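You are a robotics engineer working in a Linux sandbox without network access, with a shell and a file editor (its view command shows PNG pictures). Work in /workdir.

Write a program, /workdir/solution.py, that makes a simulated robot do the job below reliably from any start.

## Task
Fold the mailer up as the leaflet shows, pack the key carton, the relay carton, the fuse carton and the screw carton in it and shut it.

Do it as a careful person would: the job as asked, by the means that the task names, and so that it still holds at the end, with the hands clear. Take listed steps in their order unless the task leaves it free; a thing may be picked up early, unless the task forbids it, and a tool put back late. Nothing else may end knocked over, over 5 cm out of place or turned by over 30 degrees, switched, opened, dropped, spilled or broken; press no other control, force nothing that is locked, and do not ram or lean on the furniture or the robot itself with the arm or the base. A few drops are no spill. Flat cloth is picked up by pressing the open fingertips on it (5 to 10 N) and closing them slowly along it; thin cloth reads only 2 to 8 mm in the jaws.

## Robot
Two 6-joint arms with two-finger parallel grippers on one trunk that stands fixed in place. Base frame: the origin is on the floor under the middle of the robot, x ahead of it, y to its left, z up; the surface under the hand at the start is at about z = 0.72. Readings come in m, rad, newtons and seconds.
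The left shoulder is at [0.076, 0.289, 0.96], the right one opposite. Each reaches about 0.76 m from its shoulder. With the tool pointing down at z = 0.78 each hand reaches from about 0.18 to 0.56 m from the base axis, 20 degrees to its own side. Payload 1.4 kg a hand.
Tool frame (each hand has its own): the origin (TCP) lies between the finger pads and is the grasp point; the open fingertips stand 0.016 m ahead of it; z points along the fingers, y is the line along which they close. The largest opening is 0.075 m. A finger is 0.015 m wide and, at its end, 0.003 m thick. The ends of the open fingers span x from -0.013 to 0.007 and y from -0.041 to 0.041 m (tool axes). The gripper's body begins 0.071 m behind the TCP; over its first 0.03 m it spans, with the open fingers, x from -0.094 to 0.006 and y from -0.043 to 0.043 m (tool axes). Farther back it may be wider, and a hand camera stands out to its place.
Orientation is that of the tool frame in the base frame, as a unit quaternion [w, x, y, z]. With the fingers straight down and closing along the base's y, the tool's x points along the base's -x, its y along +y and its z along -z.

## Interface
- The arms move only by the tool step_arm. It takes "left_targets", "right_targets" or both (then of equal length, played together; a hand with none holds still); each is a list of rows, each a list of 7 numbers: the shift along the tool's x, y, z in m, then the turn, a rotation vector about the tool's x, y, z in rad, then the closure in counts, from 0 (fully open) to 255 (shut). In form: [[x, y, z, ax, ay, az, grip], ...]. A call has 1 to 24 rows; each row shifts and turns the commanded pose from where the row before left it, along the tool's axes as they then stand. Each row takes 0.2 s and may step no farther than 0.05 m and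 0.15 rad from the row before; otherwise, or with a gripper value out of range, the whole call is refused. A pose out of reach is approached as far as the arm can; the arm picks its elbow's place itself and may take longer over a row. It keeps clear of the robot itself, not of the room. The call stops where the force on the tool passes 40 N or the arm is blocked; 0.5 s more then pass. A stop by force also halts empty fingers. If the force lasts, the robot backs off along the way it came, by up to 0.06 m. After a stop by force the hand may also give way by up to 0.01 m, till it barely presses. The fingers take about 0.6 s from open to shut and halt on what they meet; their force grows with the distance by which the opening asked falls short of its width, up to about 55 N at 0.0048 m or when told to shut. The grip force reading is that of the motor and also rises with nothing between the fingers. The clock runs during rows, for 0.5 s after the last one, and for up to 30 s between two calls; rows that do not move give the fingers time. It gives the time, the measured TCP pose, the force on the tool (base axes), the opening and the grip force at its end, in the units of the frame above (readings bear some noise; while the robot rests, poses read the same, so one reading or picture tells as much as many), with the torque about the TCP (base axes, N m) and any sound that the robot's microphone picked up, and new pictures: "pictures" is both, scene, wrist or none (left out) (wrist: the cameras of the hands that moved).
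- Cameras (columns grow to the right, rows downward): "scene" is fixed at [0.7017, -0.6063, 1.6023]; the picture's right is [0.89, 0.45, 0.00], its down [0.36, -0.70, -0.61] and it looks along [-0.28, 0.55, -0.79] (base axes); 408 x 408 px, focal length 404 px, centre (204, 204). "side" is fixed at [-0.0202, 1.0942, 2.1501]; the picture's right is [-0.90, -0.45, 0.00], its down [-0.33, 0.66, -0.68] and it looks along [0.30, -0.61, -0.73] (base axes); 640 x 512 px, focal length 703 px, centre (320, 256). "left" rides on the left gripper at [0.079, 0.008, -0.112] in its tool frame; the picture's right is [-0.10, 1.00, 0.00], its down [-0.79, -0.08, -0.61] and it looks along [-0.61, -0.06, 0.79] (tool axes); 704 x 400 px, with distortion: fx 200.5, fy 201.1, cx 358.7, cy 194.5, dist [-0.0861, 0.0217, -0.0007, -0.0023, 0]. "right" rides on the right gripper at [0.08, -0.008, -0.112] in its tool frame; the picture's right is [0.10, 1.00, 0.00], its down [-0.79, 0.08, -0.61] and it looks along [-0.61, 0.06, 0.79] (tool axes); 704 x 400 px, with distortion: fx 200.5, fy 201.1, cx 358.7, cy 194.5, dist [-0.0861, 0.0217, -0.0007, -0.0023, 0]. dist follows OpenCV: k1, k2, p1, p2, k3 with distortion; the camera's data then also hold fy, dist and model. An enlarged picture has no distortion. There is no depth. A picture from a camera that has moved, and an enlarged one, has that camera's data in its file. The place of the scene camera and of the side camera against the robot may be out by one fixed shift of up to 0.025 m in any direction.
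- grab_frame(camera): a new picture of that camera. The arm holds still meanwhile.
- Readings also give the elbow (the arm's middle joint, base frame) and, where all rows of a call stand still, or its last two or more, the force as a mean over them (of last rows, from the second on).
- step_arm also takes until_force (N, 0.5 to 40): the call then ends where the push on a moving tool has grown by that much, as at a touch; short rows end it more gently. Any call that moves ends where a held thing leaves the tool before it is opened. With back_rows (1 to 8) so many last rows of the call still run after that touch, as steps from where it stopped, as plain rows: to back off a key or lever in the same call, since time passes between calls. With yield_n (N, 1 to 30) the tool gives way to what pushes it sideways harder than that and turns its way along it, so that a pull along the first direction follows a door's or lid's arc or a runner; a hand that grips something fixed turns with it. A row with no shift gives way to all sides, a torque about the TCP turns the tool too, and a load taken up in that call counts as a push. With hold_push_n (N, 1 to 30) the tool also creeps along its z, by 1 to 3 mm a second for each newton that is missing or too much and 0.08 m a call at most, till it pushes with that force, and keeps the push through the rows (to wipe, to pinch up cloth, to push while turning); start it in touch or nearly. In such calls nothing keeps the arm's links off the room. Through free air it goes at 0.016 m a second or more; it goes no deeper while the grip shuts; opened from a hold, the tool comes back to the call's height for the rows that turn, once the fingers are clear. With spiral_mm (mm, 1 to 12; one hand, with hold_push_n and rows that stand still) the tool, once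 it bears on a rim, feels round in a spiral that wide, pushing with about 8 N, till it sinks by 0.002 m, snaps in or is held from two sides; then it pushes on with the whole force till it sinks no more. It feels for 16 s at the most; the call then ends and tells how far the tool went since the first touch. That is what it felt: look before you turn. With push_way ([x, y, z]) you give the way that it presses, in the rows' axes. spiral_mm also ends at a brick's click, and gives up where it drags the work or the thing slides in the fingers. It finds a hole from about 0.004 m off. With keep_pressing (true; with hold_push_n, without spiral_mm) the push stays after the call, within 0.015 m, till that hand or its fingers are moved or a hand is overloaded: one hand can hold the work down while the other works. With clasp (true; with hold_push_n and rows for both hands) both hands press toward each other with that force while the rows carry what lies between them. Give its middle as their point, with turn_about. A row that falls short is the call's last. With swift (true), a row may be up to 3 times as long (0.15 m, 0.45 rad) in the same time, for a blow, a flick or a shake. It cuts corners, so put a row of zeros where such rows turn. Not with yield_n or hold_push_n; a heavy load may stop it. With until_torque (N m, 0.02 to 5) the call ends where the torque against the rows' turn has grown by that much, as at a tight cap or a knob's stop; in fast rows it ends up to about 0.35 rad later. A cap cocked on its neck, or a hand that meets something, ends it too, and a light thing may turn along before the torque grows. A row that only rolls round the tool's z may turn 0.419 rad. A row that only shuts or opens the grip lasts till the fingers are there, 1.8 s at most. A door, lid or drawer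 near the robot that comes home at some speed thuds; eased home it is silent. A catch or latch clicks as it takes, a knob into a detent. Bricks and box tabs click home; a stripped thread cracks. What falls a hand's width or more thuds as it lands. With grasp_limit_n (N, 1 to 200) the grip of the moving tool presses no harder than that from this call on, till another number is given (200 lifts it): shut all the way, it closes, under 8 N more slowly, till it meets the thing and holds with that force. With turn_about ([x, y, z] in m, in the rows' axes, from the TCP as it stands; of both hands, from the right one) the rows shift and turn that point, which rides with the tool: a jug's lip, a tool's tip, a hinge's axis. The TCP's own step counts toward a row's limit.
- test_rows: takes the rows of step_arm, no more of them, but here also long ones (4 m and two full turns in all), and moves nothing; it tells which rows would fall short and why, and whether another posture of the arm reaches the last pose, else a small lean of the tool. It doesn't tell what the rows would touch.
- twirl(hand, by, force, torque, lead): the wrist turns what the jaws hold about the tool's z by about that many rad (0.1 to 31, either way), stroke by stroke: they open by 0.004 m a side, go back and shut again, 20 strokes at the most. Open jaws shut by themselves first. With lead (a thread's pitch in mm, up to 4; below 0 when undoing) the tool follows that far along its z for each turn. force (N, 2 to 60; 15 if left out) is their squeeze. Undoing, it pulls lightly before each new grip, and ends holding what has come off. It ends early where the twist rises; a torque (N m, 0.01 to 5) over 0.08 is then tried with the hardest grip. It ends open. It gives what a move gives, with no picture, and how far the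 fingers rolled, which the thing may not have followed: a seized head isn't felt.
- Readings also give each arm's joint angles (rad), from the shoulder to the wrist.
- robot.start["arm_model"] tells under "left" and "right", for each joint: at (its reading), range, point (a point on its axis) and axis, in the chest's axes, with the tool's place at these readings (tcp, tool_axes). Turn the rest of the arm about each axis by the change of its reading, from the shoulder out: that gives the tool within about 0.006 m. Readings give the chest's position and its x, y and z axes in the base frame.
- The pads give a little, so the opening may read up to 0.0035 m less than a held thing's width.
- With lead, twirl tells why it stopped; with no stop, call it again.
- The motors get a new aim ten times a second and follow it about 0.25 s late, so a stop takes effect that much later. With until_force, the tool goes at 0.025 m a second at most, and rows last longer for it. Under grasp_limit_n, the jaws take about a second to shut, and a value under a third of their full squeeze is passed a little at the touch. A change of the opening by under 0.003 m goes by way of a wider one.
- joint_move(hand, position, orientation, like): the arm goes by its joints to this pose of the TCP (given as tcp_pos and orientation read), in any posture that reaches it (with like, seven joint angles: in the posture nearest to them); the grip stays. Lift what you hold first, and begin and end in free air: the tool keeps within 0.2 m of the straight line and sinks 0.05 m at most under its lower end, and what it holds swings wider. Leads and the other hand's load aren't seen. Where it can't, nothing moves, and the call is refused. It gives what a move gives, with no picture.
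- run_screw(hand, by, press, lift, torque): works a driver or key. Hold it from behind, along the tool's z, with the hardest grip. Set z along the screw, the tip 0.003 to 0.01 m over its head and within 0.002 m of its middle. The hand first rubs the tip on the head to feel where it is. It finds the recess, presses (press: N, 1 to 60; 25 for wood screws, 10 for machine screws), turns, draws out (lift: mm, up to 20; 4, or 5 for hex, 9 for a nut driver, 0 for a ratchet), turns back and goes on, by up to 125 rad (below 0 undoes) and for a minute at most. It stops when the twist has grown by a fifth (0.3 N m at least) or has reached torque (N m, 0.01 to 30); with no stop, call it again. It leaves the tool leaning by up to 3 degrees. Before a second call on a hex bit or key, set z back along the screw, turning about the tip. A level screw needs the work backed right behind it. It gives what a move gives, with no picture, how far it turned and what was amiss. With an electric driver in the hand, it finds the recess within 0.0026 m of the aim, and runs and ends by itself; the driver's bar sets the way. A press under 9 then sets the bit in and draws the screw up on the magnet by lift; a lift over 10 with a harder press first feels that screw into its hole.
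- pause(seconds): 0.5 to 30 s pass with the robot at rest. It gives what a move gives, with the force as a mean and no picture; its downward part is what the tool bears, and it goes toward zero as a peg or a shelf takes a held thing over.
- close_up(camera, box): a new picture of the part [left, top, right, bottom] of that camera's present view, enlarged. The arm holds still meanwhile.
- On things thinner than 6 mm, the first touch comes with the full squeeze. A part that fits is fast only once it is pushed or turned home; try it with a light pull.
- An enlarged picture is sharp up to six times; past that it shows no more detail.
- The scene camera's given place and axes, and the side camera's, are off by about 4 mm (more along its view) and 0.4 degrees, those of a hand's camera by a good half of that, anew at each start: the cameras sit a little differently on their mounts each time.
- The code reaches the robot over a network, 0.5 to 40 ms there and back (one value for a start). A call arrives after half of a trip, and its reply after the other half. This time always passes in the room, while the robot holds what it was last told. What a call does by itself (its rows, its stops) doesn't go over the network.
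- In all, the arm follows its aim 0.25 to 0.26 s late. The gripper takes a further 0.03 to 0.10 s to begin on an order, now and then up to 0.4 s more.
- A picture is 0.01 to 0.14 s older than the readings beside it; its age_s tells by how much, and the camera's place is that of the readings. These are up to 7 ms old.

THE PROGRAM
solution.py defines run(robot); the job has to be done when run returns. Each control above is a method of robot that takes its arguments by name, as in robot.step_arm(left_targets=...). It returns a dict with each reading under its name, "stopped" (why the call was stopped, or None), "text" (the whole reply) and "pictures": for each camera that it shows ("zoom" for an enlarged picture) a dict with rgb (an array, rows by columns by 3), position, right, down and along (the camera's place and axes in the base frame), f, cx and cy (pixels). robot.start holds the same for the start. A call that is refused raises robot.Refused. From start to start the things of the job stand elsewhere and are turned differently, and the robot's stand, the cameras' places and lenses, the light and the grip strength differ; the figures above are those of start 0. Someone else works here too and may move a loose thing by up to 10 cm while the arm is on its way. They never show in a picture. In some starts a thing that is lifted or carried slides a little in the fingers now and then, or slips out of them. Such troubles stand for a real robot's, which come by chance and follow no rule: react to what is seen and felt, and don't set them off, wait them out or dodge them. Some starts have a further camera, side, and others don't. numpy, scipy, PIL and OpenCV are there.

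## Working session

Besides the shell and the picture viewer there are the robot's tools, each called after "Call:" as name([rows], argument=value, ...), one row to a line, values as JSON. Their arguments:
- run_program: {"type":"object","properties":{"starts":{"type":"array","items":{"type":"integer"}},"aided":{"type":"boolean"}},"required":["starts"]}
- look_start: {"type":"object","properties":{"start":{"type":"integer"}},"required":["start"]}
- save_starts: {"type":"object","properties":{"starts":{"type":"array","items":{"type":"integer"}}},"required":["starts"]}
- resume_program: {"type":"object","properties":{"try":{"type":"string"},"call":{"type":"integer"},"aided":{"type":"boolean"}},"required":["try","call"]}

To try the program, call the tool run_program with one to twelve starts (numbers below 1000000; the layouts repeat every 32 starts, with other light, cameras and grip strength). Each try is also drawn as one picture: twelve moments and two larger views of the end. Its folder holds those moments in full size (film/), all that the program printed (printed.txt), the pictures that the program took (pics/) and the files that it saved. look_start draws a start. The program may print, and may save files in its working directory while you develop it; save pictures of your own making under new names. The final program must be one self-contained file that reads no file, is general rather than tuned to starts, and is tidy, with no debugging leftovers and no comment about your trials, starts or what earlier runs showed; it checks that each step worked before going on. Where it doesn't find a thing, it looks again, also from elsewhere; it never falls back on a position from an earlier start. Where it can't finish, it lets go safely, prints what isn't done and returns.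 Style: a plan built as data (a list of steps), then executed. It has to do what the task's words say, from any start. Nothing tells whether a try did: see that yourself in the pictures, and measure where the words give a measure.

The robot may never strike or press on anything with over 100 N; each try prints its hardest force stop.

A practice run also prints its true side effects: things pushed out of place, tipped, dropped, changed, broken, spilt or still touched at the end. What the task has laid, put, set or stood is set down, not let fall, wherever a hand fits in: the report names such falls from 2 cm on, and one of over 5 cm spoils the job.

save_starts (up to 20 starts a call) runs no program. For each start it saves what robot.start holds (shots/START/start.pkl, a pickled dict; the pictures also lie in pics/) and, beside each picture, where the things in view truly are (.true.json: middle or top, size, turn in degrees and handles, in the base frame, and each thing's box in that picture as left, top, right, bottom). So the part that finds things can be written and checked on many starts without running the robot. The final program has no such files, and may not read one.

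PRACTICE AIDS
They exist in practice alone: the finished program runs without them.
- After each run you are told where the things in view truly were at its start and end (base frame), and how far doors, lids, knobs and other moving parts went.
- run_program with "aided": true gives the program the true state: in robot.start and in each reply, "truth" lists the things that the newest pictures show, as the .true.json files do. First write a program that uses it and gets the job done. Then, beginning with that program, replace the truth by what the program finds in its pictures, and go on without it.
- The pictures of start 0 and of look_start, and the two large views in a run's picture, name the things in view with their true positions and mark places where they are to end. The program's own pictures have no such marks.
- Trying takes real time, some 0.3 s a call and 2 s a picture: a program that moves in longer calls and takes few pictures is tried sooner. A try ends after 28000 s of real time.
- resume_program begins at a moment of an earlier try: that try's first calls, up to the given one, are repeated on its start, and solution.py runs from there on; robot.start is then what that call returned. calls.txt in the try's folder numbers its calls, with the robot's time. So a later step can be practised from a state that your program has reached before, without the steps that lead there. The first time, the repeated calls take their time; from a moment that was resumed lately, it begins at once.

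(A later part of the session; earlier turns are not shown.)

View /workdir/v/a.png

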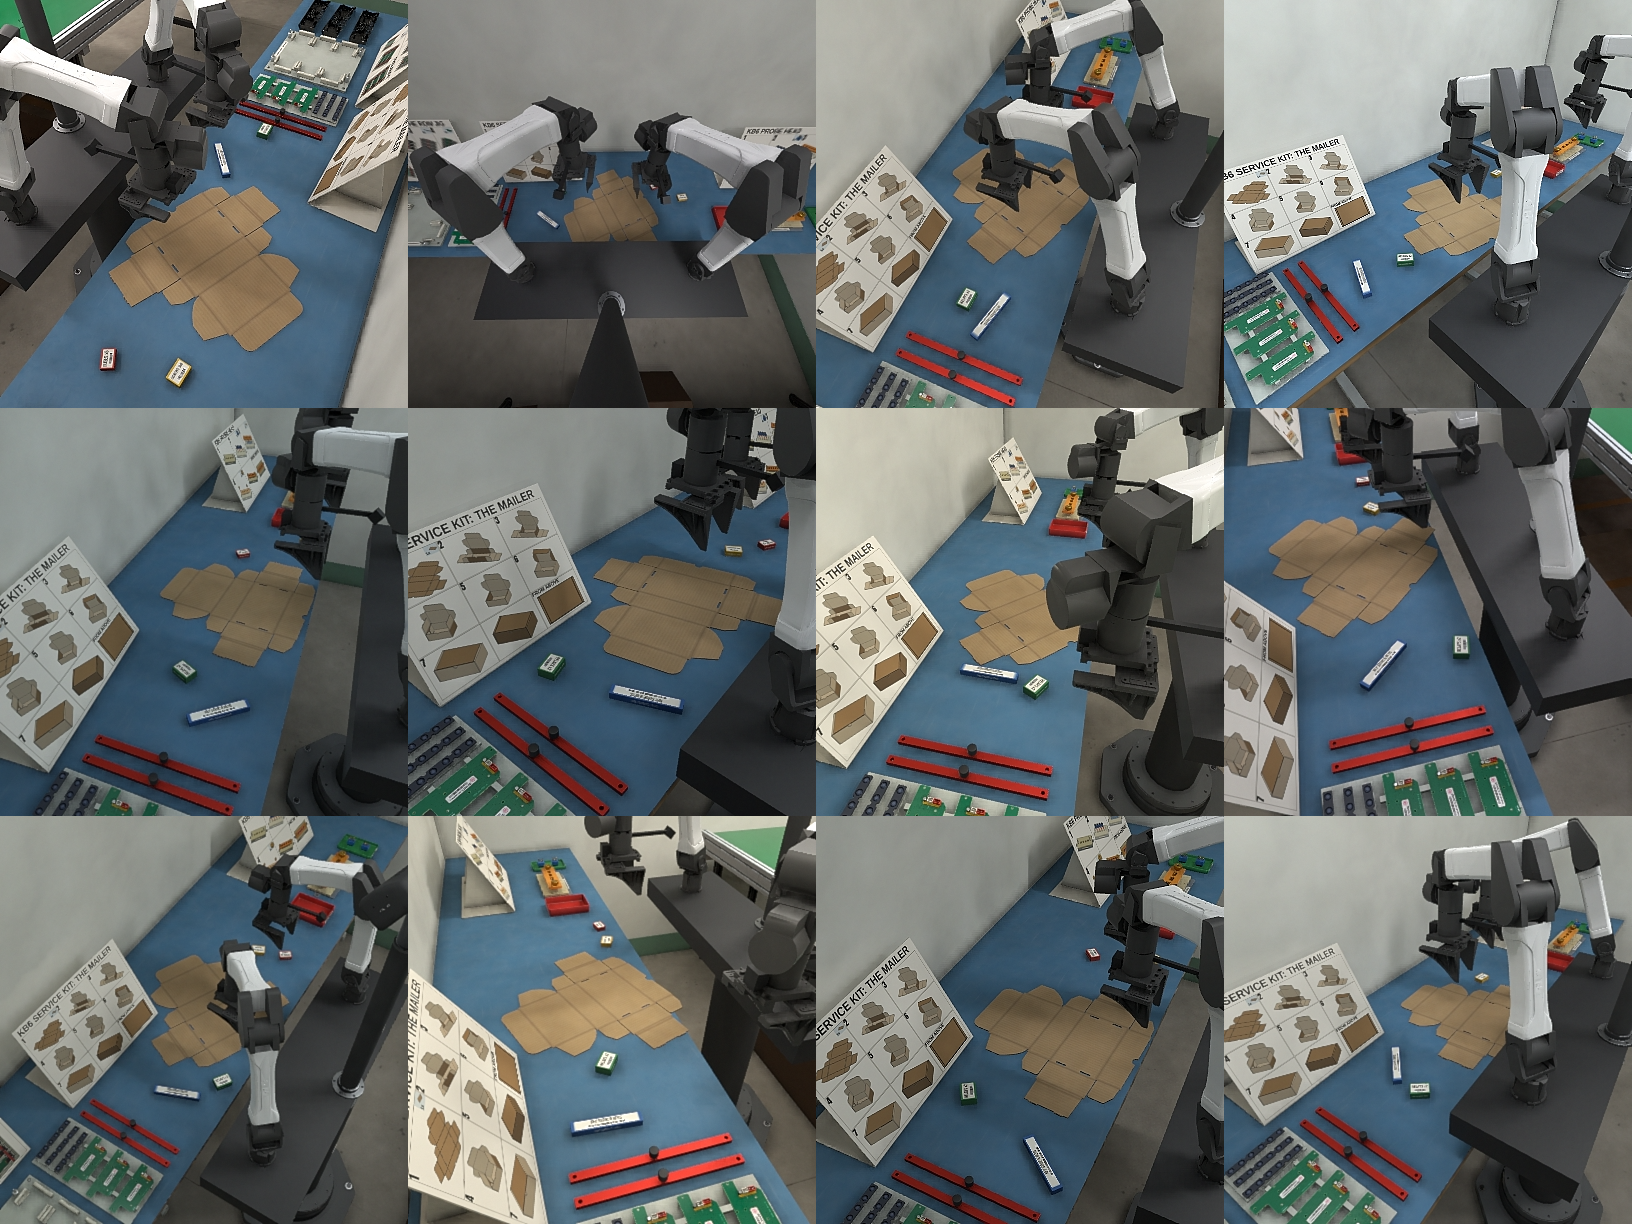

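View /workdir/v/b.png

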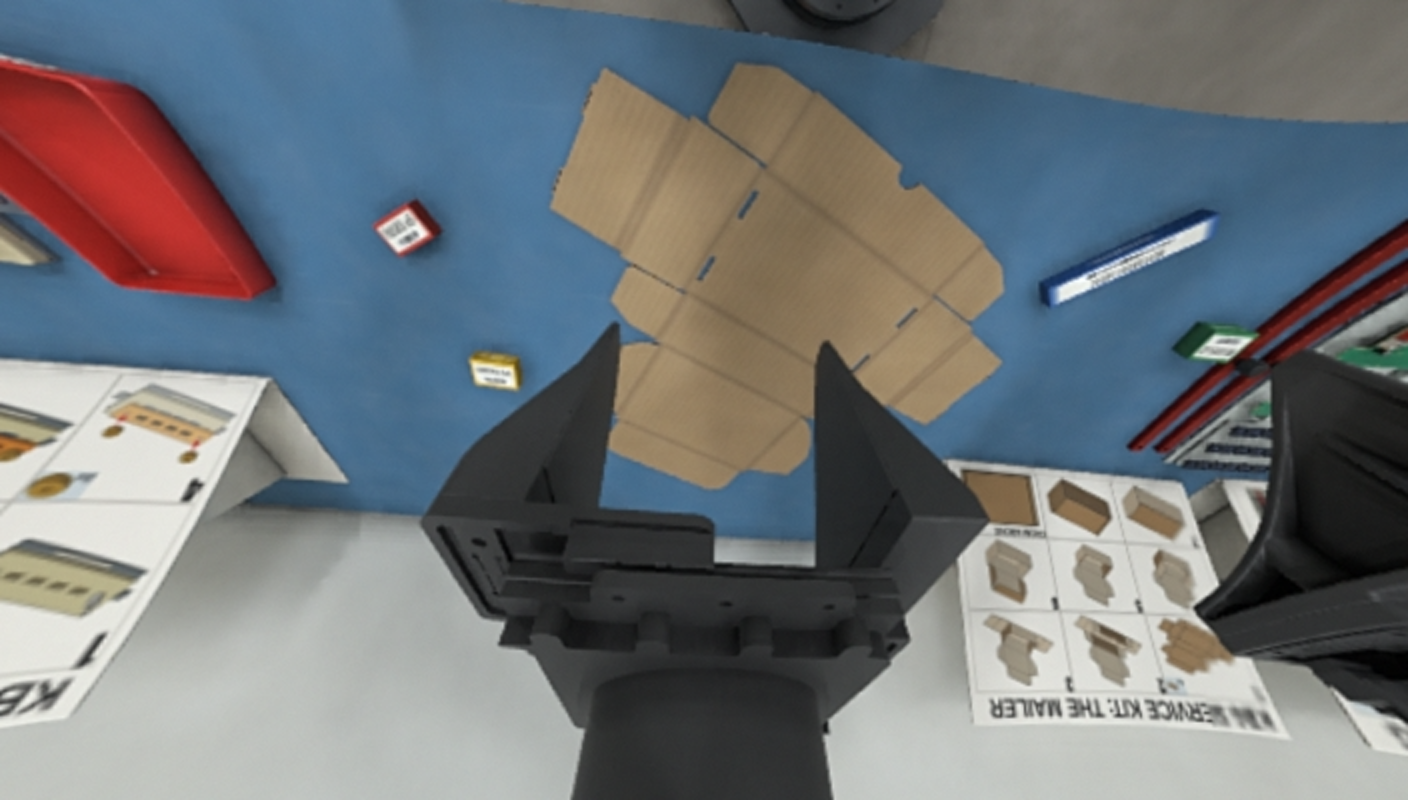

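```bash
cd /workdir; cat > solution.py <<'E'
import cv2, numpy as np
def run(robot):
    def cu(cam, box, name):
        r = robot.close_up(camera=cam, box=box)
        p = r['pictures']['zoom']
        print(name, {k: (v if k != 'rgb' else v.shape) for k, v in p.items()})
        cv2.imwrite(name + '.png', p['rgb'][:, :, ::-1])
    cu('scene', [0, 70, 190, 280], 'leaf_all')
    cu('scene', [0, 100, 90, 190], 'leaf_a')
    cu('scene', [60, 90, 150, 180], 'leaf_b')
    cu('scene', [0, 170, 100, 270], 'leaf_c')
    cu('scene', [80, 140, 180, 240], 'leaf_d')
    cu('scene', [180, 130, 380, 280], 'blank')
    cu('scene', [230, 0, 380, 150], 'grip')
    r = robot.grab_frame(camera='left')
    print(r.keys(), r['text'])
    print([m for m in dir(robot) if not m.startswith('_')])
E
```

```text
(no output)
```

Call:
run_program(starts=[5], aided=true)

```text
start 5: the program ran to its end; ended at 0 s after 8 calls; force stops 0; side effects: none; picture: runs/003_start5/film.png
truly, at the start (base frame, m): mailer middle [0.45, -0.071, 0.721], turned 13.0 degrees; key carton middle [0.309, 0.294, 0.728], turned 22.0 degrees; mailer inside top [0.449, -0.067, 0.723], turned 13.0 degrees; relay carton middle [0.504, 0.346, 0.73], turned 106.0 degrees; fuse carton middle [0.38, -0.411, 0.728], turned 61.0 degrees; screw carton middle [0.438, -0.315, 0.728], turned -149.0 degrees; mailer left front ear middle [0.347, -0.189, 0.721], turned to -0.0 degrees (shut 90.0, open 0.0); mailer front wall middle [0.471, -0.161, 0.721], turned to 0.0 degrees (shut 90.0, open 0.0); mailer left outer wall middle [0.319, -0.102, 0.721], turned to 0.0 degrees (shut 90.0, open 0.0); mailer left wall top middle [0.285, -0.11, 0.721], turned to 0.0 degrees (shut 90.0, open 0.0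); mailer left inner wall middle [0.251, -0.118, 0.721], turned to 0.0 degrees (shut 90.0, open 0.0); mailer left lid wing middle [0.295, 0.083, 0.721], turned to 0.0 degrees (shut 90.0, open 0.0); mailer lid middle [0.408, 0.109, 0.721], turned to -0.0 degrees (shut 90.0, open 0.0); mailer tuck flap middle [0.388, 0.194, 0.721], turned to -0.0 degrees (shut 90.0, open 0.0); mailer left back ear middle [0.305, -0.011, 0.721], turned to 0.0 degrees (shut 90.0, open 0.0); mailer right front ear middle [0.595, -0.131, 0.721], turned to -0.0 degrees (shut 90.0, open 0.0)
truly, at the end (base frame, m): mailer middle [0.45, -0.071, 0.721], turned 13.0 degrees; key carton middle [0.309, 0.294, 0.728], turned 22.0 degrees; mailer inside top [0.449, -0.067, 0.723], turned 13.0 degrees; relay carton middle [0.504, 0.346, 0.73], turned 106.0 degrees; fuse carton middle [0.38, -0.411, 0.728], turned 61.0 degrees; screw carton middle [0.438, -0.315, 0.728], turned -149.0 degrees; mailer left front ear middle [0.347, -0.189, 0.721], turned to -0.0 degrees (shut 90.0, open 0.0); mailer front wall middle [0.471, -0.161, 0.721], turned to 0.0 degrees (shut 90.0, open 0.0); mailer left outer wall middle [0.319, -0.102, 0.721], turned to 0.0 degrees (shut 90.0, open 0.0); mailer left wall top middle [0.285, -0.11, 0.721], turned to 0.0 degrees (shut 90.0, open 0.0); mailer left inner wall middle [0.251, -0.118, 0.721], turned to 0.0 degrees (shut 90.0, open 0.0); mailer left lid wing middle [0.295, 0.083, 0.721], turned to 0.0 degrees (shut 90.0, open 0.0); mailer lid middle [0.408, 0.109, 0.721], turned to -0.0 degrees (shut 90.0, open 0.0); mailer tuck flap middle [0.388, 0.194, 0.721], turned to -0.0 degrees (shut 90.0, open 0.0); mailer left back ear middle [0.305, -0.011, 0.721],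 turned to 0.0 degrees (shut 90.0, open 0.0); mailer right front ear middle [0.595, -0.131, 0.721], turned to -0.0 degrees (shut 90.0, open 0.0)
truly, parts that move: mailer left front ear turns from 90 (shut) to 0 (open) degrees: -0 at the start, -0 to -0 on the way, -0 at the end; mailer front wall turns from 90 (shut) to 0 (open) degrees: 0 at the start, 0 to 0 on the way, 0 at the end; mailer left outer wall turns from 90 (shut) to 0 (open) degrees: 0 at the start, 0 to 0 on the way, 0 at the end; mailer left wall top turns from 90 (shut) to 0 (open) degrees: 0 at the start, 0 to 0 on the way, 0 at the end; mailer left inner wall turns from 90 (shut) to 0 (open) degrees: 0 at the start, 0 to 0 on the way, 0 at the end; mailer left lid wing turns from 90 (shut) to 0 (open) degrees: 0 at the start, 0 to 0 on the way, 0 at the end; mailer lid turns from 90 (shut) to 0 (open) degrees: -0 at the start, -0 to -0 on the way, -0 at the end; mailer tuck flap turns from 90 (shut) to 0 (open) degrees: -0 at the start, -0 to -0 on the way, -0 at the end
leaf_all {'position': array([0.0142, 0.7573, 1.3569]), 'right': array([-0.7753, -0.6316,  0.    ]), 'down': array([-0.3822,  0.4691, -0.7961]), 'along': array([ 0.5028, -0.6173, -0.6051]), 'f': 850.9, 'cx': 396.3, 'cy': 260.3, 'age_s': 0.033, 'rgb': (408, 408, 3)}
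leaf_a {'position': array([0.0142, 0.7573, 1.3569]), 'right': array([-0.7753, -0.6316,  0.    ]), 'down': array([-0.3822,  0.4691, -0.7961]), 'along': array([ 0.5028, -0.6173, -0.6051]), 'f': 1985.3, 'cx': 924.8, 'cy': 471.5, 'age_s': 0.017, 'rgb': (408, 408, 3)}
leaf_b {'position': array([0.0142, 0.7573, 1.3569]), 'right': array([-0.7753, -0.6316,  0.    ]), 'down': array([-0.3822,  0.4691, -0.7961]), 'along': array([ 0.5028, -0.6173, -0.6051]), 'f': 1985.3, 'cx': 652.8, 'cy': 516.8, 'age_s': 0.033, 'rgb': (408, 408, 3)}
leaf_c {'position': array([0.0142, 0.7573, 1.3569]), 'right': array([-0.7753, -0.6316,  0.    ]), 'down': array([-0.3822,  0.4691, -0.7961]), 'along': array([ 0.5028, -0.6173, -0.6051]), 'f': 1786.8, 'cx': 832.3, 'cy': 138.7, 'age_s': 0.017, 'rgb': (408, 408, 3)}
leaf_d {'position': array([0.0142, 0.7573, 1.3569]), 'right': array([-0.7753, -0.6316,  0.    ]), 'down': array([-0.3822,  0.4691, -0.7961]), 'along': array([ 0.5028, -0.6173, -0.6051]), 'f': 1786.8, 'cx': 505.9, 'cy': 261.1, 'age_s': 0.023, 'rgb': (408, 408, 3)}
blank {'position': array([0.0142, 0.7573, 1.3569]), 'right': array([-0.7753, -0.6316,  0.    ]), 'down': array([-0.3822,  0.4691, -0.7961]), 'along': array([ 0.5028, -0.6173, -0.6051]), 'f': 893.4, 'cx': 49.0, 'cy': 202.0, 'age_s': 0.017, 'rgb': (408, 408, 3)}
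grip {'position': array([0.0142, 0.7573, 1.3569]), 'right': array([-0.7753, -0.6316,  0.    ]), 'down': array([-0.3822,  0.4691, -0.7961]), 'along': array([ 0.5028, -0.6173, -0.6051]), 'f': 1191.2, 'cx': -70.7, 'cy': 554.9, 'age_s': 0.024, 'rgb': (408, 408, 3)}
dict_keys(['stopped', 'text', 'taken', 'truth', 'pictures']) taken
['Refused', 'start']
```

```bash
cd /workdir; ls -R runs/003_start5; cd runs/003_start5; python3 -c "
import cv2,numpy as np
n=['leaf_all','leaf_a','leaf_b','leaf_c','leaf_d','grip']
ims=[cv2.resize(cv2.imread(x+'.png'),None,fx=1.4,fy=1.4,interpolation=cv2.INTER_CUBIC) for x in n]
cv2.imwrite('/workdir/v/a.png',np.vstack([np.hstack(ims[:3]),np.hstack(ims[3:])]))
"
```

```text
runs/003_start5:
blank.png
calls.txt
film
film.png
grip.png
leaf_a.png
leaf_all.png
leaf_b.png
leaf_c.png
leaf_d.png
pics
printed.txt
solution.py

runs/003_start5/film:
00_0s.png
01_0s.png
02_0s.png
03_0s.png
04_0s.png
05_0s.png
06_0s.png
07_0s.png
08_0s.png
09_0s.png
10_0s.png
11_0s.png

runs/003_start5/pics:
000_left.json
000_left.png
000_right.json
000_right.png
000_scene.json
000_scene.png
000_side.json
000_side.png
001_zoom.json
001_zoom.png
002_zoom.json
002_zoom.png
003_zoom.json
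003_zoom.png
004_zoom.json
004_zoom.png
005_zoom.json
005_zoom.png
006_zoom.json
006_zoom.png
007_zoom.json
007_zoom.png
008_left.json
008_left.png
```

View /workdir/v/a.png

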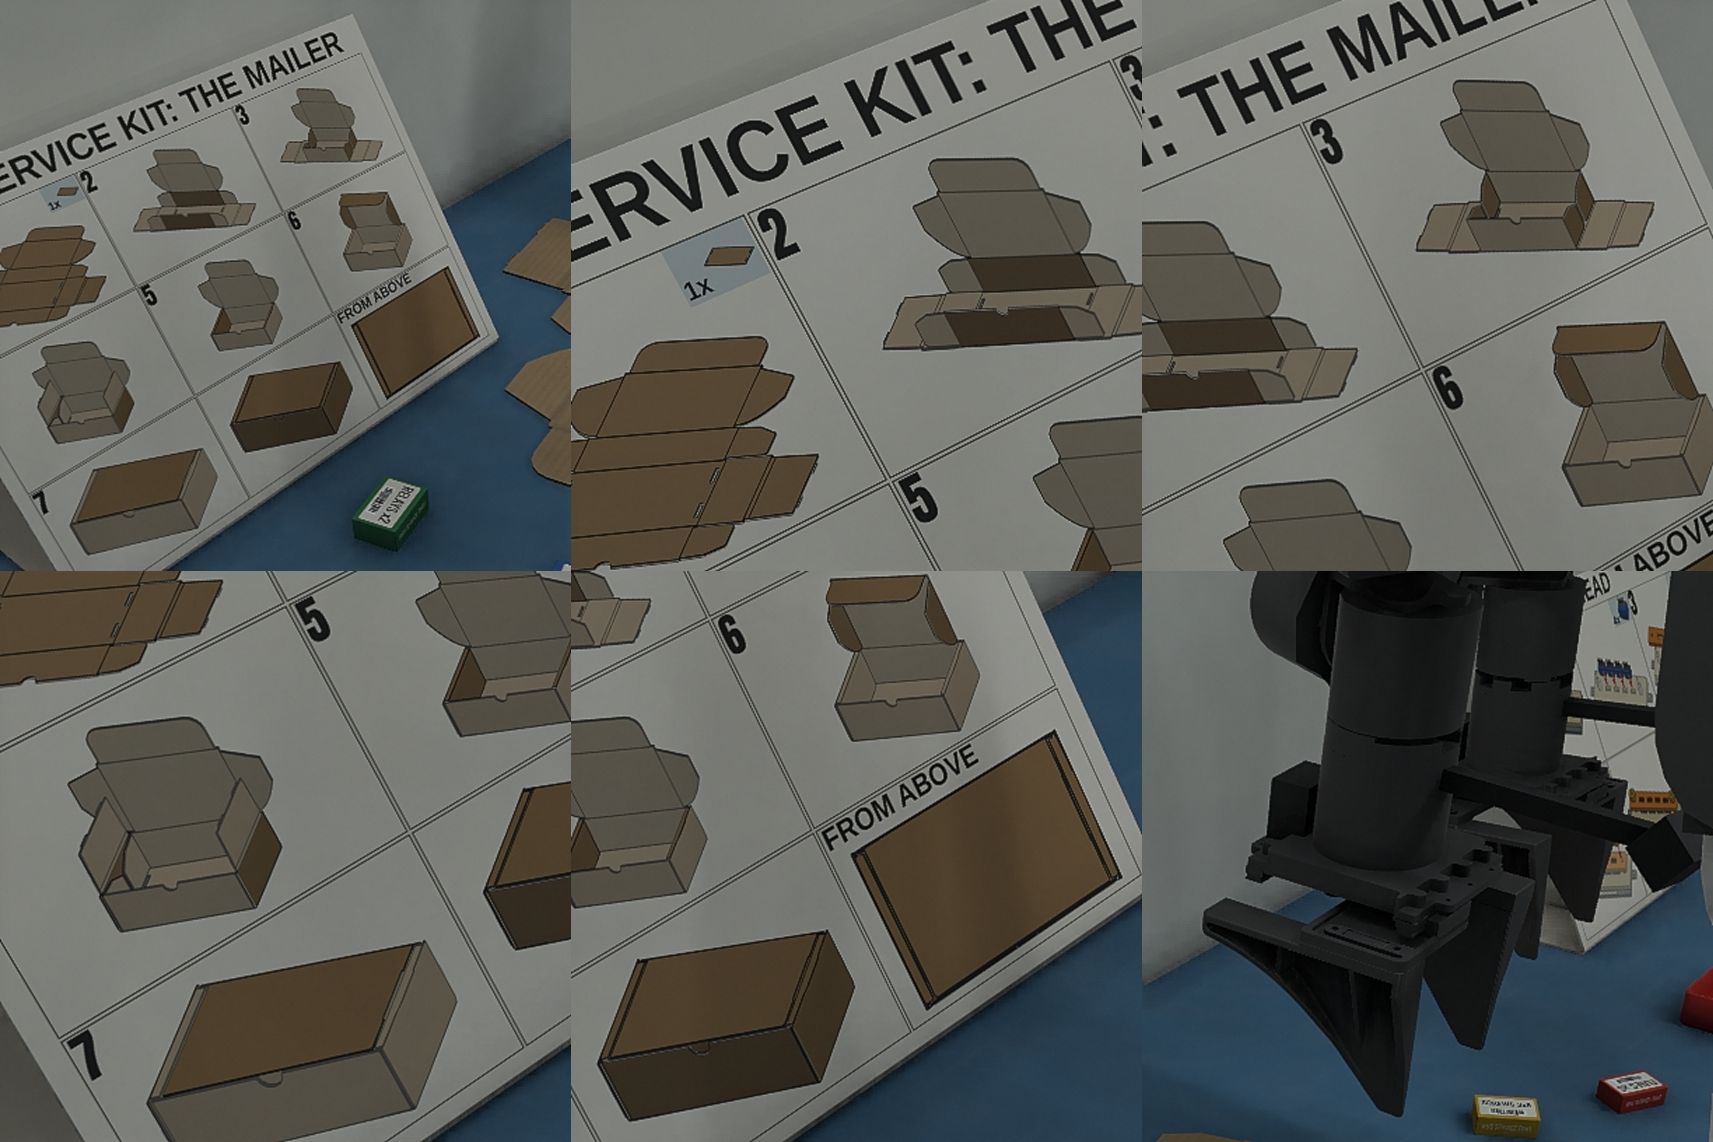

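```bash
cd /workdir; pip list 2>/dev/null | head -60; which gcc g++ cc; cat > dev/geo.py <<'E'
import json,glob,pickle,numpy as np
from collections import defaultdict
A=defaultdict(list)
def truth(s):
    th={}
    for f in glob.glob(f'/workdir/shots/{s}/pics/*.true.json'):
        for t in json.load(open(f))['things']: th[t['name']]=t
    return th
if __name__=='__main__':
  for s in range(32):
    th=truth(s)
    m=th['mailer']; c=np.array(m['centre']); y=np.radians(m['yaw'])
    # refine yaw with lid/front wall centre
    num=0;den=0
    for n,sg in (('mailer lid',1),('mailer tuck flap',1),('mailer front wall',-1),('mailer back wall',1)):
        if n in th:
            d=(np.array(th[n]['centre'])-c)[:2]*sg; a=np.arctan2(d[1],d[0])-np.pi/2; a=(a-y+np.pi)%(2*np.pi)-np.pi
            w=d@d; num+=a*w; den+=w
    y+=num/den if den else 0
    R=np.array([[np.cos(y),np.sin(y),0],[-np.sin(y),np.cos(y),0],[0,0,1]])
    for n,t in th.items():
        if n.startswith('mailer '):
            for k in ('centre','pivot','top'):
                if k in t: A[n,k].append(R@(np.array(t[k])-c))
            if 'handles' in t: A[n,'handle'].append(R@(np.array(t['handles'][0])-c))
            if 'axis' in t: A[n,'axis'].append(R@np.array(t['axis'])/1000)
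  for k in sorted(A): print(k,len(A[k]),np.round(np.mean(A[k],0)*1000,1),np.round(np.std(A[k],0)*1000,1))
E
python3 dev/geo.py
```

```text
('mailer back wall', 'axis') 17 [ 1. -0.  0.] [0. 0. 0.]
('mailer back wall', 'centre') 17 [-0.1 93.2 -0.1] [0.3 0.4 0.2]
('mailer back wall', 'pivot') 17 [-0.1 61.4 -0.1] [0.4 0.4 0.2]
('mailer front wall', 'axis') 28 [-1.  0.  0.] [0. 0. 0.]
('mailer front wall', 'centre') 28 [ -0.  -92.9   0. ] [0.3 0.5 0. ]
('mailer front wall', 'pivot') 28 [ -0.1 -61.5   0. ] [0.4 0.4 0. ]
('mailer inside', 'top') 32 [-0.1  3.9  2. ] [0.4 0.4 0.2]
('mailer left back ear', 'axis') 11 [0. 1. 0.] [0. 0. 0.]
('mailer left back ear', 'centre') 11 [-1.273e+02  9.180e+01 -1.000e-01] [0.6 0.4 0.3]
('mailer left back ear', 'handle') 11 [-149.4   87.8    0. ] [0.4 0.5 0. ]
('mailer left back ear', 'pivot') 11 [-100.    93.9   -0.1] [0.5 0.5 0.3]
('mailer left front ear', 'axis') 26 [0. 1. 0.] [0. 0. 0.]
('mailer left front ear', 'centre') 26 [-127.6  -91.5    0. ] [0.5 0.6 0. ]
('mailer left front ear', 'handle') 26 [-149.7  -87.6    0. ] [0.5 0.6 0. ]
('mailer left front ear', 'pivot') 26 [-100.1  -93.7    0. ] [0.4 0.6 0. ]
('mailer left inner wall', 'axis') 21 [0. 1. 0.] [0. 0. 0.]
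('mailer left inner wall', 'centre') 21 [-204.1    0.3    0. ] [0.3 0.8 0. ]
('mailer left inner wall', 'handle') 21 [-227.4    0.4    0. ] [0.3 0.9 0. ]
('mailer left inner wall', 'pivot') 21 [-173.3    0.2    0. ] [0.4 0.7 0. ]
('mailer left lid wing', 'axis') 4 [0. 1. 0.] [0. 0. 0.]
('mailer left lid wing', 'centre') 4 [-115.6  185.4    0. ] [0.8 0.5 0. ]
('mailer left lid wing', 'handle') 4 [-138.1  198.4    0. ] [0.7 0.5 0. ]
('mailer left lid wing', 'pivot') 4 [-91.5 183.1   0. ] [0.7 0.3 0. ]
('mailer left outer wall', 'axis') 25 [0. 1. 0.] [0. 0. 0.]
('mailer left outer wall', 'centre') 25 [-135.     0.2    0. ] [0.5 0.6 0. ]
('mailer left outer wall', 'pivot') 25 [-103.3    0.2    0. ] [0.4 0.5 0. ]
('mailer left wall top', 'axis') 24 [0. 1. 0.] [0. 0. 0.]
('mailer left wall top', 'centre') 24 [-170.     0.2    0. ] [0.5 0.9 0. ]
('mailer left wall top', 'pivot') 24 [-166.4    0.3    0. ] [0.4 0.8 0. ]
('mailer lid', 'axis') 8 [ 1. -0.  0.] [0. 0. 0.]
('mailer lid', 'centre') 8 [ -0.  184.5   0. ] [0.3 0.4 0. ]
('mailer lid', 'pivot') 8 [1.000e-01 1.244e+02 0.000e+00] [0.4 0.4 0. ]
('mailer right back ear', 'axis') 23 [-0. -1.  0.] [0. 0. 0.]
('mailer right back ear', 'centre') 23 [127.5  91.5   0. ] [0.6 0.5 0. ]
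('mailer right back ear', 'handle') 23 [149.5  87.6   0. ] [0.7 0.7 0. ]
('mailer right back ear', 'pivot') 23 [100.1  93.5   0. ] [0.5 0.6 0. ]
('mailer right front ear', 'axis') 26 [-0. -1.  0.] [0. 0. 0.]
('mailer right front ear', 'centre') 26 [127.2 -91.9   0. ] [0.5 0.7 0. ]
('mailer right front ear', 'handle') 26 [149.2 -88.    0. ] [0.5 0.8 0. ]
('mailer right front ear', 'pivot') 26 [ 99.7 -93.9   0. ] [0.5 0.6 0. ]
('mailer right inner wall', 'axis') 23 [-0. -1.  0.] [0. 0. 0.]
('mailer right inner wall', 'centre') 23 [204.1  -0.3   0. ] [0.4 1.  0. ]
('mailer right inner wall', 'handle') 23 [227.4  -0.4   0. ] [0.4 1.  0. ]
('mailer right inner wall', 'pivot') 23 [173.1  -0.3   0. ] [0.5 0.8 0. ]
('mailer right lid wing', 'axis') 11 [-0. -1.  0.] [0. 0. 0.]
('mailer right lid wing', 'centre') 11 [115.8 185.1   0. ] [0.8 0.6 0. ]
('mailer right lid wing', 'handle') 11 [138.3 198.    0. ] [0.8 0.6 0. ]
('mailer right lid wing', 'pivot') 11 [ 92.2 182.8   0. ] [0.8 0.6 0. ]
('mailer right outer wall', 'axis') 27 [-0. -1.  0.] [0. 0. 0.]
('mailer right outer wall', 'centre') 27 [135.   -0.3   0. ] [0.4 0.8 0. ]
('mailer right outer wall', 'pivot') 27 [103.2  -0.2  -0. ] [0.4 0.5 0.2]
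('mailer right wall top', 'axis') 25 [-0. -1.  0.] [0. 0. 0.]
('mailer right wall top', 'centre') 25 [169.8  -0.2   0. ] [0.4 0.8 0. ]
('mailer right wall top', 'pivot') 25 [166.3  -0.3   0. ] [0.5 0.8 0. ]
('mailer tuck flap', 'axis') 3 [1. 0. 0.] [0. 0. 0.]
('mailer tuck flap', 'centre') 3 [1.000e-01 2.721e+02 0.000e+00] [0.1 0.5 0. ]
('mailer tuck flap', 'handle') 3 [-2.000e-01  2.921e+02  0.000e+00] [0.2 0.5 0. ]
('mailer tuck flap', 'pivot') 3 [ -0.3 244.1   0. ] [0.3 0.3 0. ]which: no gcc in (/usr/local/sbin:/usr/local/bin:/usr/sbin:/usr/bin:/sbin:/bin)
which: no g++ in (/usr/local/sbin:/usr/local/bin:/usr/sbin:/usr/bin:/sbin:/bin)
which: no cc in (/usr/local/sbin:/usr/local/bin:/usr/sbin:/usr/bin:/sbin:/bin)
```

```bash
cd /workdir; cat > dev/base.py <<'E'
import time, pickle
import cv2
import numpy as np
from scipy.spatial.transform import Rotation as Rot
np.set_printoptions(precision=4, suppress=True, linewidth=200)

def pose_of(r, h):
    T = np.eye(4); q = r[h + '_orientation']
    T[:3, :3] = Rot.from_quat([q[1], q[2], q[3], q[0]]).as_matrix(); T[:3, 3] = r[h + '_tcp_pos']
    return T
def mk(p, R):
    T = np.eye(4); T[:3, :3] = R; T[:3, 3] = p
    return T
def Rz(a): return Rot.from_euler('z', a, degrees=True).as_matrix()
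def Ry(a): return Rot.from_euler('y', a, degrees=True).as_matrix()
def Rx(a): return Rot.from_euler('x', a, degrees=True).as_matrix()
DOWN = np.diag([-1., 1, -1])
def rows_between(A, B, g, v=0.04, w=0.14):
    rv = Rot.from_matrix(A[:3, :3].T @ B[:3, :3]).as_rotvec(); d = B[:3, 3] - A[:3, 3]
    n = max(1, int(np.ceil(max(np.linalg.norm(d) / v, np.linalg.norm(rv) / w))))
    out = []; R = A[:3, :3]
    for i in range(n):
        out.append([*map(float, R.T @ d / n), *map(float, rv / n), g]); R = R @ Rot.from_rotvec(rv / n).as_matrix()
    return out
def err(A, B):
    return np.round((B[:3, 3] - A[:3, 3]) * 1000, 1), np.round(np.degrees(Rot.from_matrix(B[:3, :3] @ A[:3, :3].T).as_rotvec()), 2)
E
cat > dev/e1.py <<'E'
def run(robot):
    import os
    print(os.getcwd(), os.path.exists('/workdir/dev/base.py'))
    r = robot.start
    cmd = {h: pose_of(r, h) for h in ('left', 'right')}
    def go(h, T, g=0, **kw):
        rows = rows_between(cmd[h], T, g)
        for i in range(0, len(rows), 24):
            t=time.time(); r = robot.step_arm(**{h + '_targets': rows[i:i+24]}, **kw)
        cmd[h] = T
        print(h, r['t'], round(time.time()-t,1), r['stopped'], *err(T, pose_of(r, h)), r[h + '_force'], r[h+'_finger_gap'])
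        return r
    def cu(cam, box, name):
        r = robot.close_up(camera=cam, box=box)
        p = r['pictures']['zoom']
        pickle.dump(p, open(name + '.pkl', 'wb'))
    def proj(c, P):
        d = np.array(P) - c['position']
        return np.array([d @ c['right'], d @ c['down']]) / (d @ c['along']) * c['f'] + [c['cx'], c['cy']]
    for i in range(3): r = go('right', cmd['right'])
    print(r['text']); print(r.keys())
    go('left', mk([0.3, 0.4, 1.0], DOWN))
    go('right', mk([0.25, -0.45, 1.0], DOWN))
    sc = robot.start['pictures']['scene']
    k = 0
    for y in (160, 240):
      for x in (100, 170, 230):
        cu('scene', [x, y+20, x + 90, y + 110], f'b{k}'); k += 1
    # gripper side views
    P = np.array([0.42, -0.25, 0.92])
    for j, (R, g) in enumerate([(Rz(0) @ DOWN, 0), (Rz(27)@Ry(-0) @ DOWN, 255), (Rz(27)@Rx(-50) @ DOWN, 255), (Rz(-63)@Ry(-50) @ DOWN, 255), (Rz(-63)@Ry(-50) @ DOWN, 0)]):
        r = go('right', mk(P, R), g)
        r = go('right', mk(P, R), g, pictures='both')
        T = pose_of(r, 'right')
        u = proj(sc, T[:3, 3] - 0.05 * T[:3, 2] - 0.02*T[:3,0])
        cu('scene', [int(u[0] - 60), int(u[1] - 60), int(u[0] + 60), int(u[1] + 60)], f'g{j}')
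        pickle.dump(r, open(f'r{j}.pkl', 'wb'))
E
cat dev/base.py dev/e1.py > solution.py
```

```text
(no output)
```

Call:
run_program(starts=[0], aided=true)

```text
start 0: the program ran to its end; ended at 20 s after 26 calls; force stops 0; side effects: none; picture: runs/004_start0/film.png
truly, at the start (base frame, m): mailer middle [0.413, -0.1, 0.721], turned -116.0 degrees; key carton middle [0.341, 0.182, 0.728], turned -53.0 degrees; mailer inside top [0.417, -0.102, 0.723], turned -116.0 degrees; relay carton middle [0.41, 0.356, 0.73], turned -89.0 degrees; fuse carton middle [0.385, -0.458, 0.728], turned 119.0 degrees; screw carton middle [0.531, -0.413, 0.728], turned 86.0 degrees; mailer right outer wall middle [0.354, -0.222, 0.721], turned to 0.0 degrees (shut 90.0, open 0.0); mailer right wall top middle [0.338, -0.253, 0.721], turned to 0.0 degrees (shut 90.0, open 0.0); mailer left front ear middle [0.387, 0.054, 0.721], turned to -0.0 degrees (shut 90.0, open 0.0); mailer right front ear middle [0.275, -0.174, 0.721], turned to -0.0 degrees (shut 90.0, open 0.0); mailer right inner wall middle [0.323, -0.284, 0.721], turned to 0.0 degrees (shut 90.0, open 0.0); mailer right back ear middle [0.439, -0.255, 0.721], turned to 0.0 degrees (shut 90.0, open 0.0); mailer front wall middle [0.33, -0.059, 0.721], turned to 0.0 degrees (shut 90.0, open 0.0); mailer left outer wall middle [0.473, 0.021, 0.721], turned to 0.0 degrees (shut 90.0, open 0.0); mailer left wall top middle [0.488, 0.052, 0.721], turned to 0.0 degrees (shut 90.0, open 0.0); mailer back wall middle [0.497, -0.142, 0.721], turned to -0.0 degrees (shut 90.0, open 0.0)
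truly, at the end (base frame, m): mailer middle [0.413, -0.1, 0.721], turned -116.0 degrees; key carton middle [0.341, 0.182, 0.728], turned -53.0 degrees; mailer inside top [0.417, -0.102, 0.723], turned -116.0 degrees; relay carton middle [0.41, 0.356, 0.73], turned -89.0 degrees; fuse carton middle [0.385, -0.458, 0.728], turned 119.0 degrees; screw carton middle [0.531, -0.413, 0.728], turned 86.0 degrees; mailer right back ear middle [0.439, -0.255, 0.721], turned to 0.0 degrees (shut 90.0, open 0.0); mailer right outer wall middle [0.354, -0.222, 0.721], turned to 0.0 degrees (shut 90.0, open 0.0); mailer right wall top middle [0.338, -0.253, 0.721], turned to 0.0 degrees (shut 90.0, open 0.0); mailer right inner wall middle [0.323, -0.284, 0.721], turned to 0.0 degrees (shut 90.0, open 0.0); mailer right lid wing middle [0.529, -0.286, 0.721], turned to 0.0 degrees (shut 90.0, open 0.0); mailer back wall middle [0.497, -0.142, 0.721], turned to -0.0 degrees (shut 90.0, open 0.0); mailer right front ear middle [0.275, -0.174, 0.721], turned to -0.0 degrees (shut 90.0, open 0.0); mailer lid middle [0.579, -0.182, 0.721], turned to -0.0 degrees (shut 90.0, open 0.0); mailer front wall middle [0.33, -0.059, 0.721], turned to 0.0 degrees (shut 90.0, open 0.0); hold-down bar middle [0.43, 0.413, 0.735], turned -90.0 degrees
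truly, parts that move: mailer right outer wall turns from 90 (shut) to 0 (open) degrees: 0 at the start, 0 to 0 on the way, 0 at the end; mailer right wall top turns from 90 (shut) to 0 (open) degrees: 0 at the start, 0 to 0 on the way, 0 at the end; mailer left front ear turns from 90 (shut) to 0 (open) degrees: -0 at the start, -0 to -0 on the way, -0 at the end; mailer right front ear turns from 90 (shut) to 0 (open) degrees: -0 at the start, -0 to -0 on the way, -0 at the end; mailer right inner wall turns from 90 (shut) to 0 (open) degrees: 0 at the start, 0 to 0 on the way, 0 at the end; mailer right back ear turns from 90 (shut) to 0 (open) degrees: 0 at the start, 0 to 0 on the way, 0 at the end; mailer front wall turns from 90 (shut) to 0 (open) degrees: 0 at the start, 0 to 0 on the way, 0 at the end; mailer left outer wall turns from 90 (shut) to 0 (open) degrees: 0 at the start, 0 to 0 on the way, 0 at the end
1.0 None [ 0.1 -0.1  0. ] [-0.    0.   -0.11] [-0.1, -0.2, 0.2] 0.0753
right 1.5 0.8 None [ 0.1 -0.1  0. ] [-0.    0.   -0.11] [0.2, -0.5, 0.1] 0.0753
right 2.2 0.8 None [ 0.1 -0.1  0. ] [-0.    0.   -0.11] [0.0, 0.0, -0.1] 0.0753
t: 2.2
left_tcp_pos: [0.322, 0.085, 0.9551]
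left_orientation: [0.001, 0.003, 1.0, -0.006]
left_force: [-0.3, 0.0, -0.3]
left_mean force: [0.09, -0.31, 0.03]
left_torque: [0.02, 0.02, 0.01]
left_finger_gap: 0.0753
left_grasp_force: 0.0
left_joint angles: [0.609, 0.387, 0.0, 1.459, 1.286, 1.562, 0.602]
left_elbow: [0.1596, 0.2305, 1.2066]
right_tcp_pos: [0.3402, -0.1993, 0.9554]
right_orientation: [0.0, 0.001, 1.0, 0.003]
right_force: [0.0, 0.0, -0.1]
right_mean force: [-0.07, -0.21, 0.16]
right_torque: [0.03, 0.0, 0.02]
right_finger_gap: 0.0753
right_grasp_force: 0.0
right_joint angles: [0.297, 0.258, 0.0, 1.63, 1.251, 1.564, 0.298]
right_elbow: [0.1427, -0.2755, 1.2157]
right joints allow a turn about the tool's z of: [1.745, -2.443]
chest position: [0.0001, -0.0001, 0.9601]
chest axes: [[1.0, 0.0, 0.0], [0.0, 1.0, 0.0], [0.0, 0.0, 1.0]]
dict_keys(['stopped', 'text', 't', 'left_tcp_pos', 'left_orientation', 'left_force', 'left_mean force', 'left_torque', 'left_finger_gap', 'left_grasp_force', 'left_joint angles', 'left_elbow', 'right_tcp_pos', 'right_orientation', 'right_force', 'right_mean force', 'right_torque', 'right_finger_gap', 'right_grasp_force', 'right_joint angles', 'right_elbow', "right joints allow a turn about the tool's z of", 'chest position', 'chest axes', 'truth', 'pictures'])
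left 4.4 2.2 None [-4.8  2.3  1.1] [0.69 0.   0.34] [-2.0, -0.9, -1.7] 0.0753
right 6.3 2.2 None [ 0.2 -0.5 -1.8] [-0.34 -0.11 -0.11] [-0.6, 0.2, -0.6] 0.0753
right 8.4 2.2 None [-1.  -2.1  1.5] [0.23 0.   0.  ] [-3.0, -0.4, -0.3] 0.0753
right 9.2 2.4 None [-0.8 -1.9  1.5] [ 0.34 -0.11  0.11] [-2.0, -0.1, -0.5] 0.0753
right 10.6 1.7 None [ 1.4 -1.   1.4] [ 0.25 -0.06 -0.87] [0.8, 0.1, 0.4] 0.0002
right 11.3 2.4 None [ 1.2 -0.7  1.2] [ 0.33  0.08 -0.51] [0.8, 0.3, 1.1] 0.0002
right 13.3 2.1 None [1.1 0.1 5.2] [ 1.   -0.3   0.03] [0.4, 0.6, 0.2] 0.0002
right 14.0 2.2 None [1.  0.1 5.2] [ 1.   -0.3   0.03] [0.5, -0.2, 0.2] 0.0002
right 17.2 2.9 None [-1.2  1.8 -4.3] [-0.11  1.08  0.3 ] [-0.8, -1.3, -1.1] 0.0002
right 17.9 2.1 None [-1.2  1.8 -4.1] [-0.11  1.08  0.3 ] [0.3, 0.1, 0.6] 0.0002
right 19.3 1.5 None [-0.2  2.  -2.4] [0.09 0.42 0.33] [0.3, 0.5, -0.6] 0.0749
right 20.1 2.2 None [-0.2  1.7 -2.5] [0.03 0.52 0.21] [0.9, -0.3, 0.9] 0.0749
```

```bash
cd /workdir; head -3 runs/004_start0/printed.txt; cat > dev/ortho.py <<'E'
import pickle,cv2,numpy as np
def proj(c,P):
    d=P-c['position']; z=d@c['along']
    return np.stack([d@c['right']/z*c['f']+c['cx'], d@c['down']/z*c['f']+c['cy']],-1)
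S=2.4
xs=np.arange(-260,260,1/S); ys=np.arange(320,-140,-1/S)
X,Y=np.meshgrid(xs,ys); y=np.radians(-116.0)
P=np.stack([.413+(np.cos(y)*X-np.sin(y)*Y)/1e3,-.1+(np.sin(y)*X+np.cos(y)*Y)/1e3,X*0+.723],-1)
out=np.zeros(X.shape+(3,),np.uint8)
p=pickle.load(open('shots/0/start.pkl','rb'))['pictures']['scene']
for c in [p]+[pickle.load(open(f'runs/004_start0/b{k}.pkl','rb')) for k in range(6)]:
    u=(proj(c,P)-0.5).astype(np.float32)
    im=cv2.remap(c['rgb'],u[...,0],u[...,1],cv2.INTER_CUBIC); m=(u>2).all(-1)&(u<405).all(-1)
    out[m]=im[m]
cv2.imwrite('v/a.png',out[:,:,::-1])
ims=[cv2.resize(pickle.load(open(f'runs/004_start0/g{k}.pkl','rb'))['rgb'],None,fx=1.3,fy=1.3,interpolation=cv2.INTER_CUBIC) for k in range(5)]
ims=[(255*(i/255.)**0.6).astype(np.uint8) for i in ims]
cv2.imwrite('v/b.png',np.vstack([np.hstack(ims[:3]),np.hstack(ims[3:]+[ims[0]*0])])[:,:,::-1])
E
python3 dev/ortho.py
```

```text
/workdir/runs/004_start0 True
right 0.8 1.0 None [ 0.1 -0.1  0. ] [-0.    0.   -0.11] [-0.1, -0.2, 0.2] 0.0753
right 1.5 0.8 None [ 0.1 -0.1  0. ] [-0.    0.   -0.11] [0.2, -0.5, 0.1] 0.0753
```

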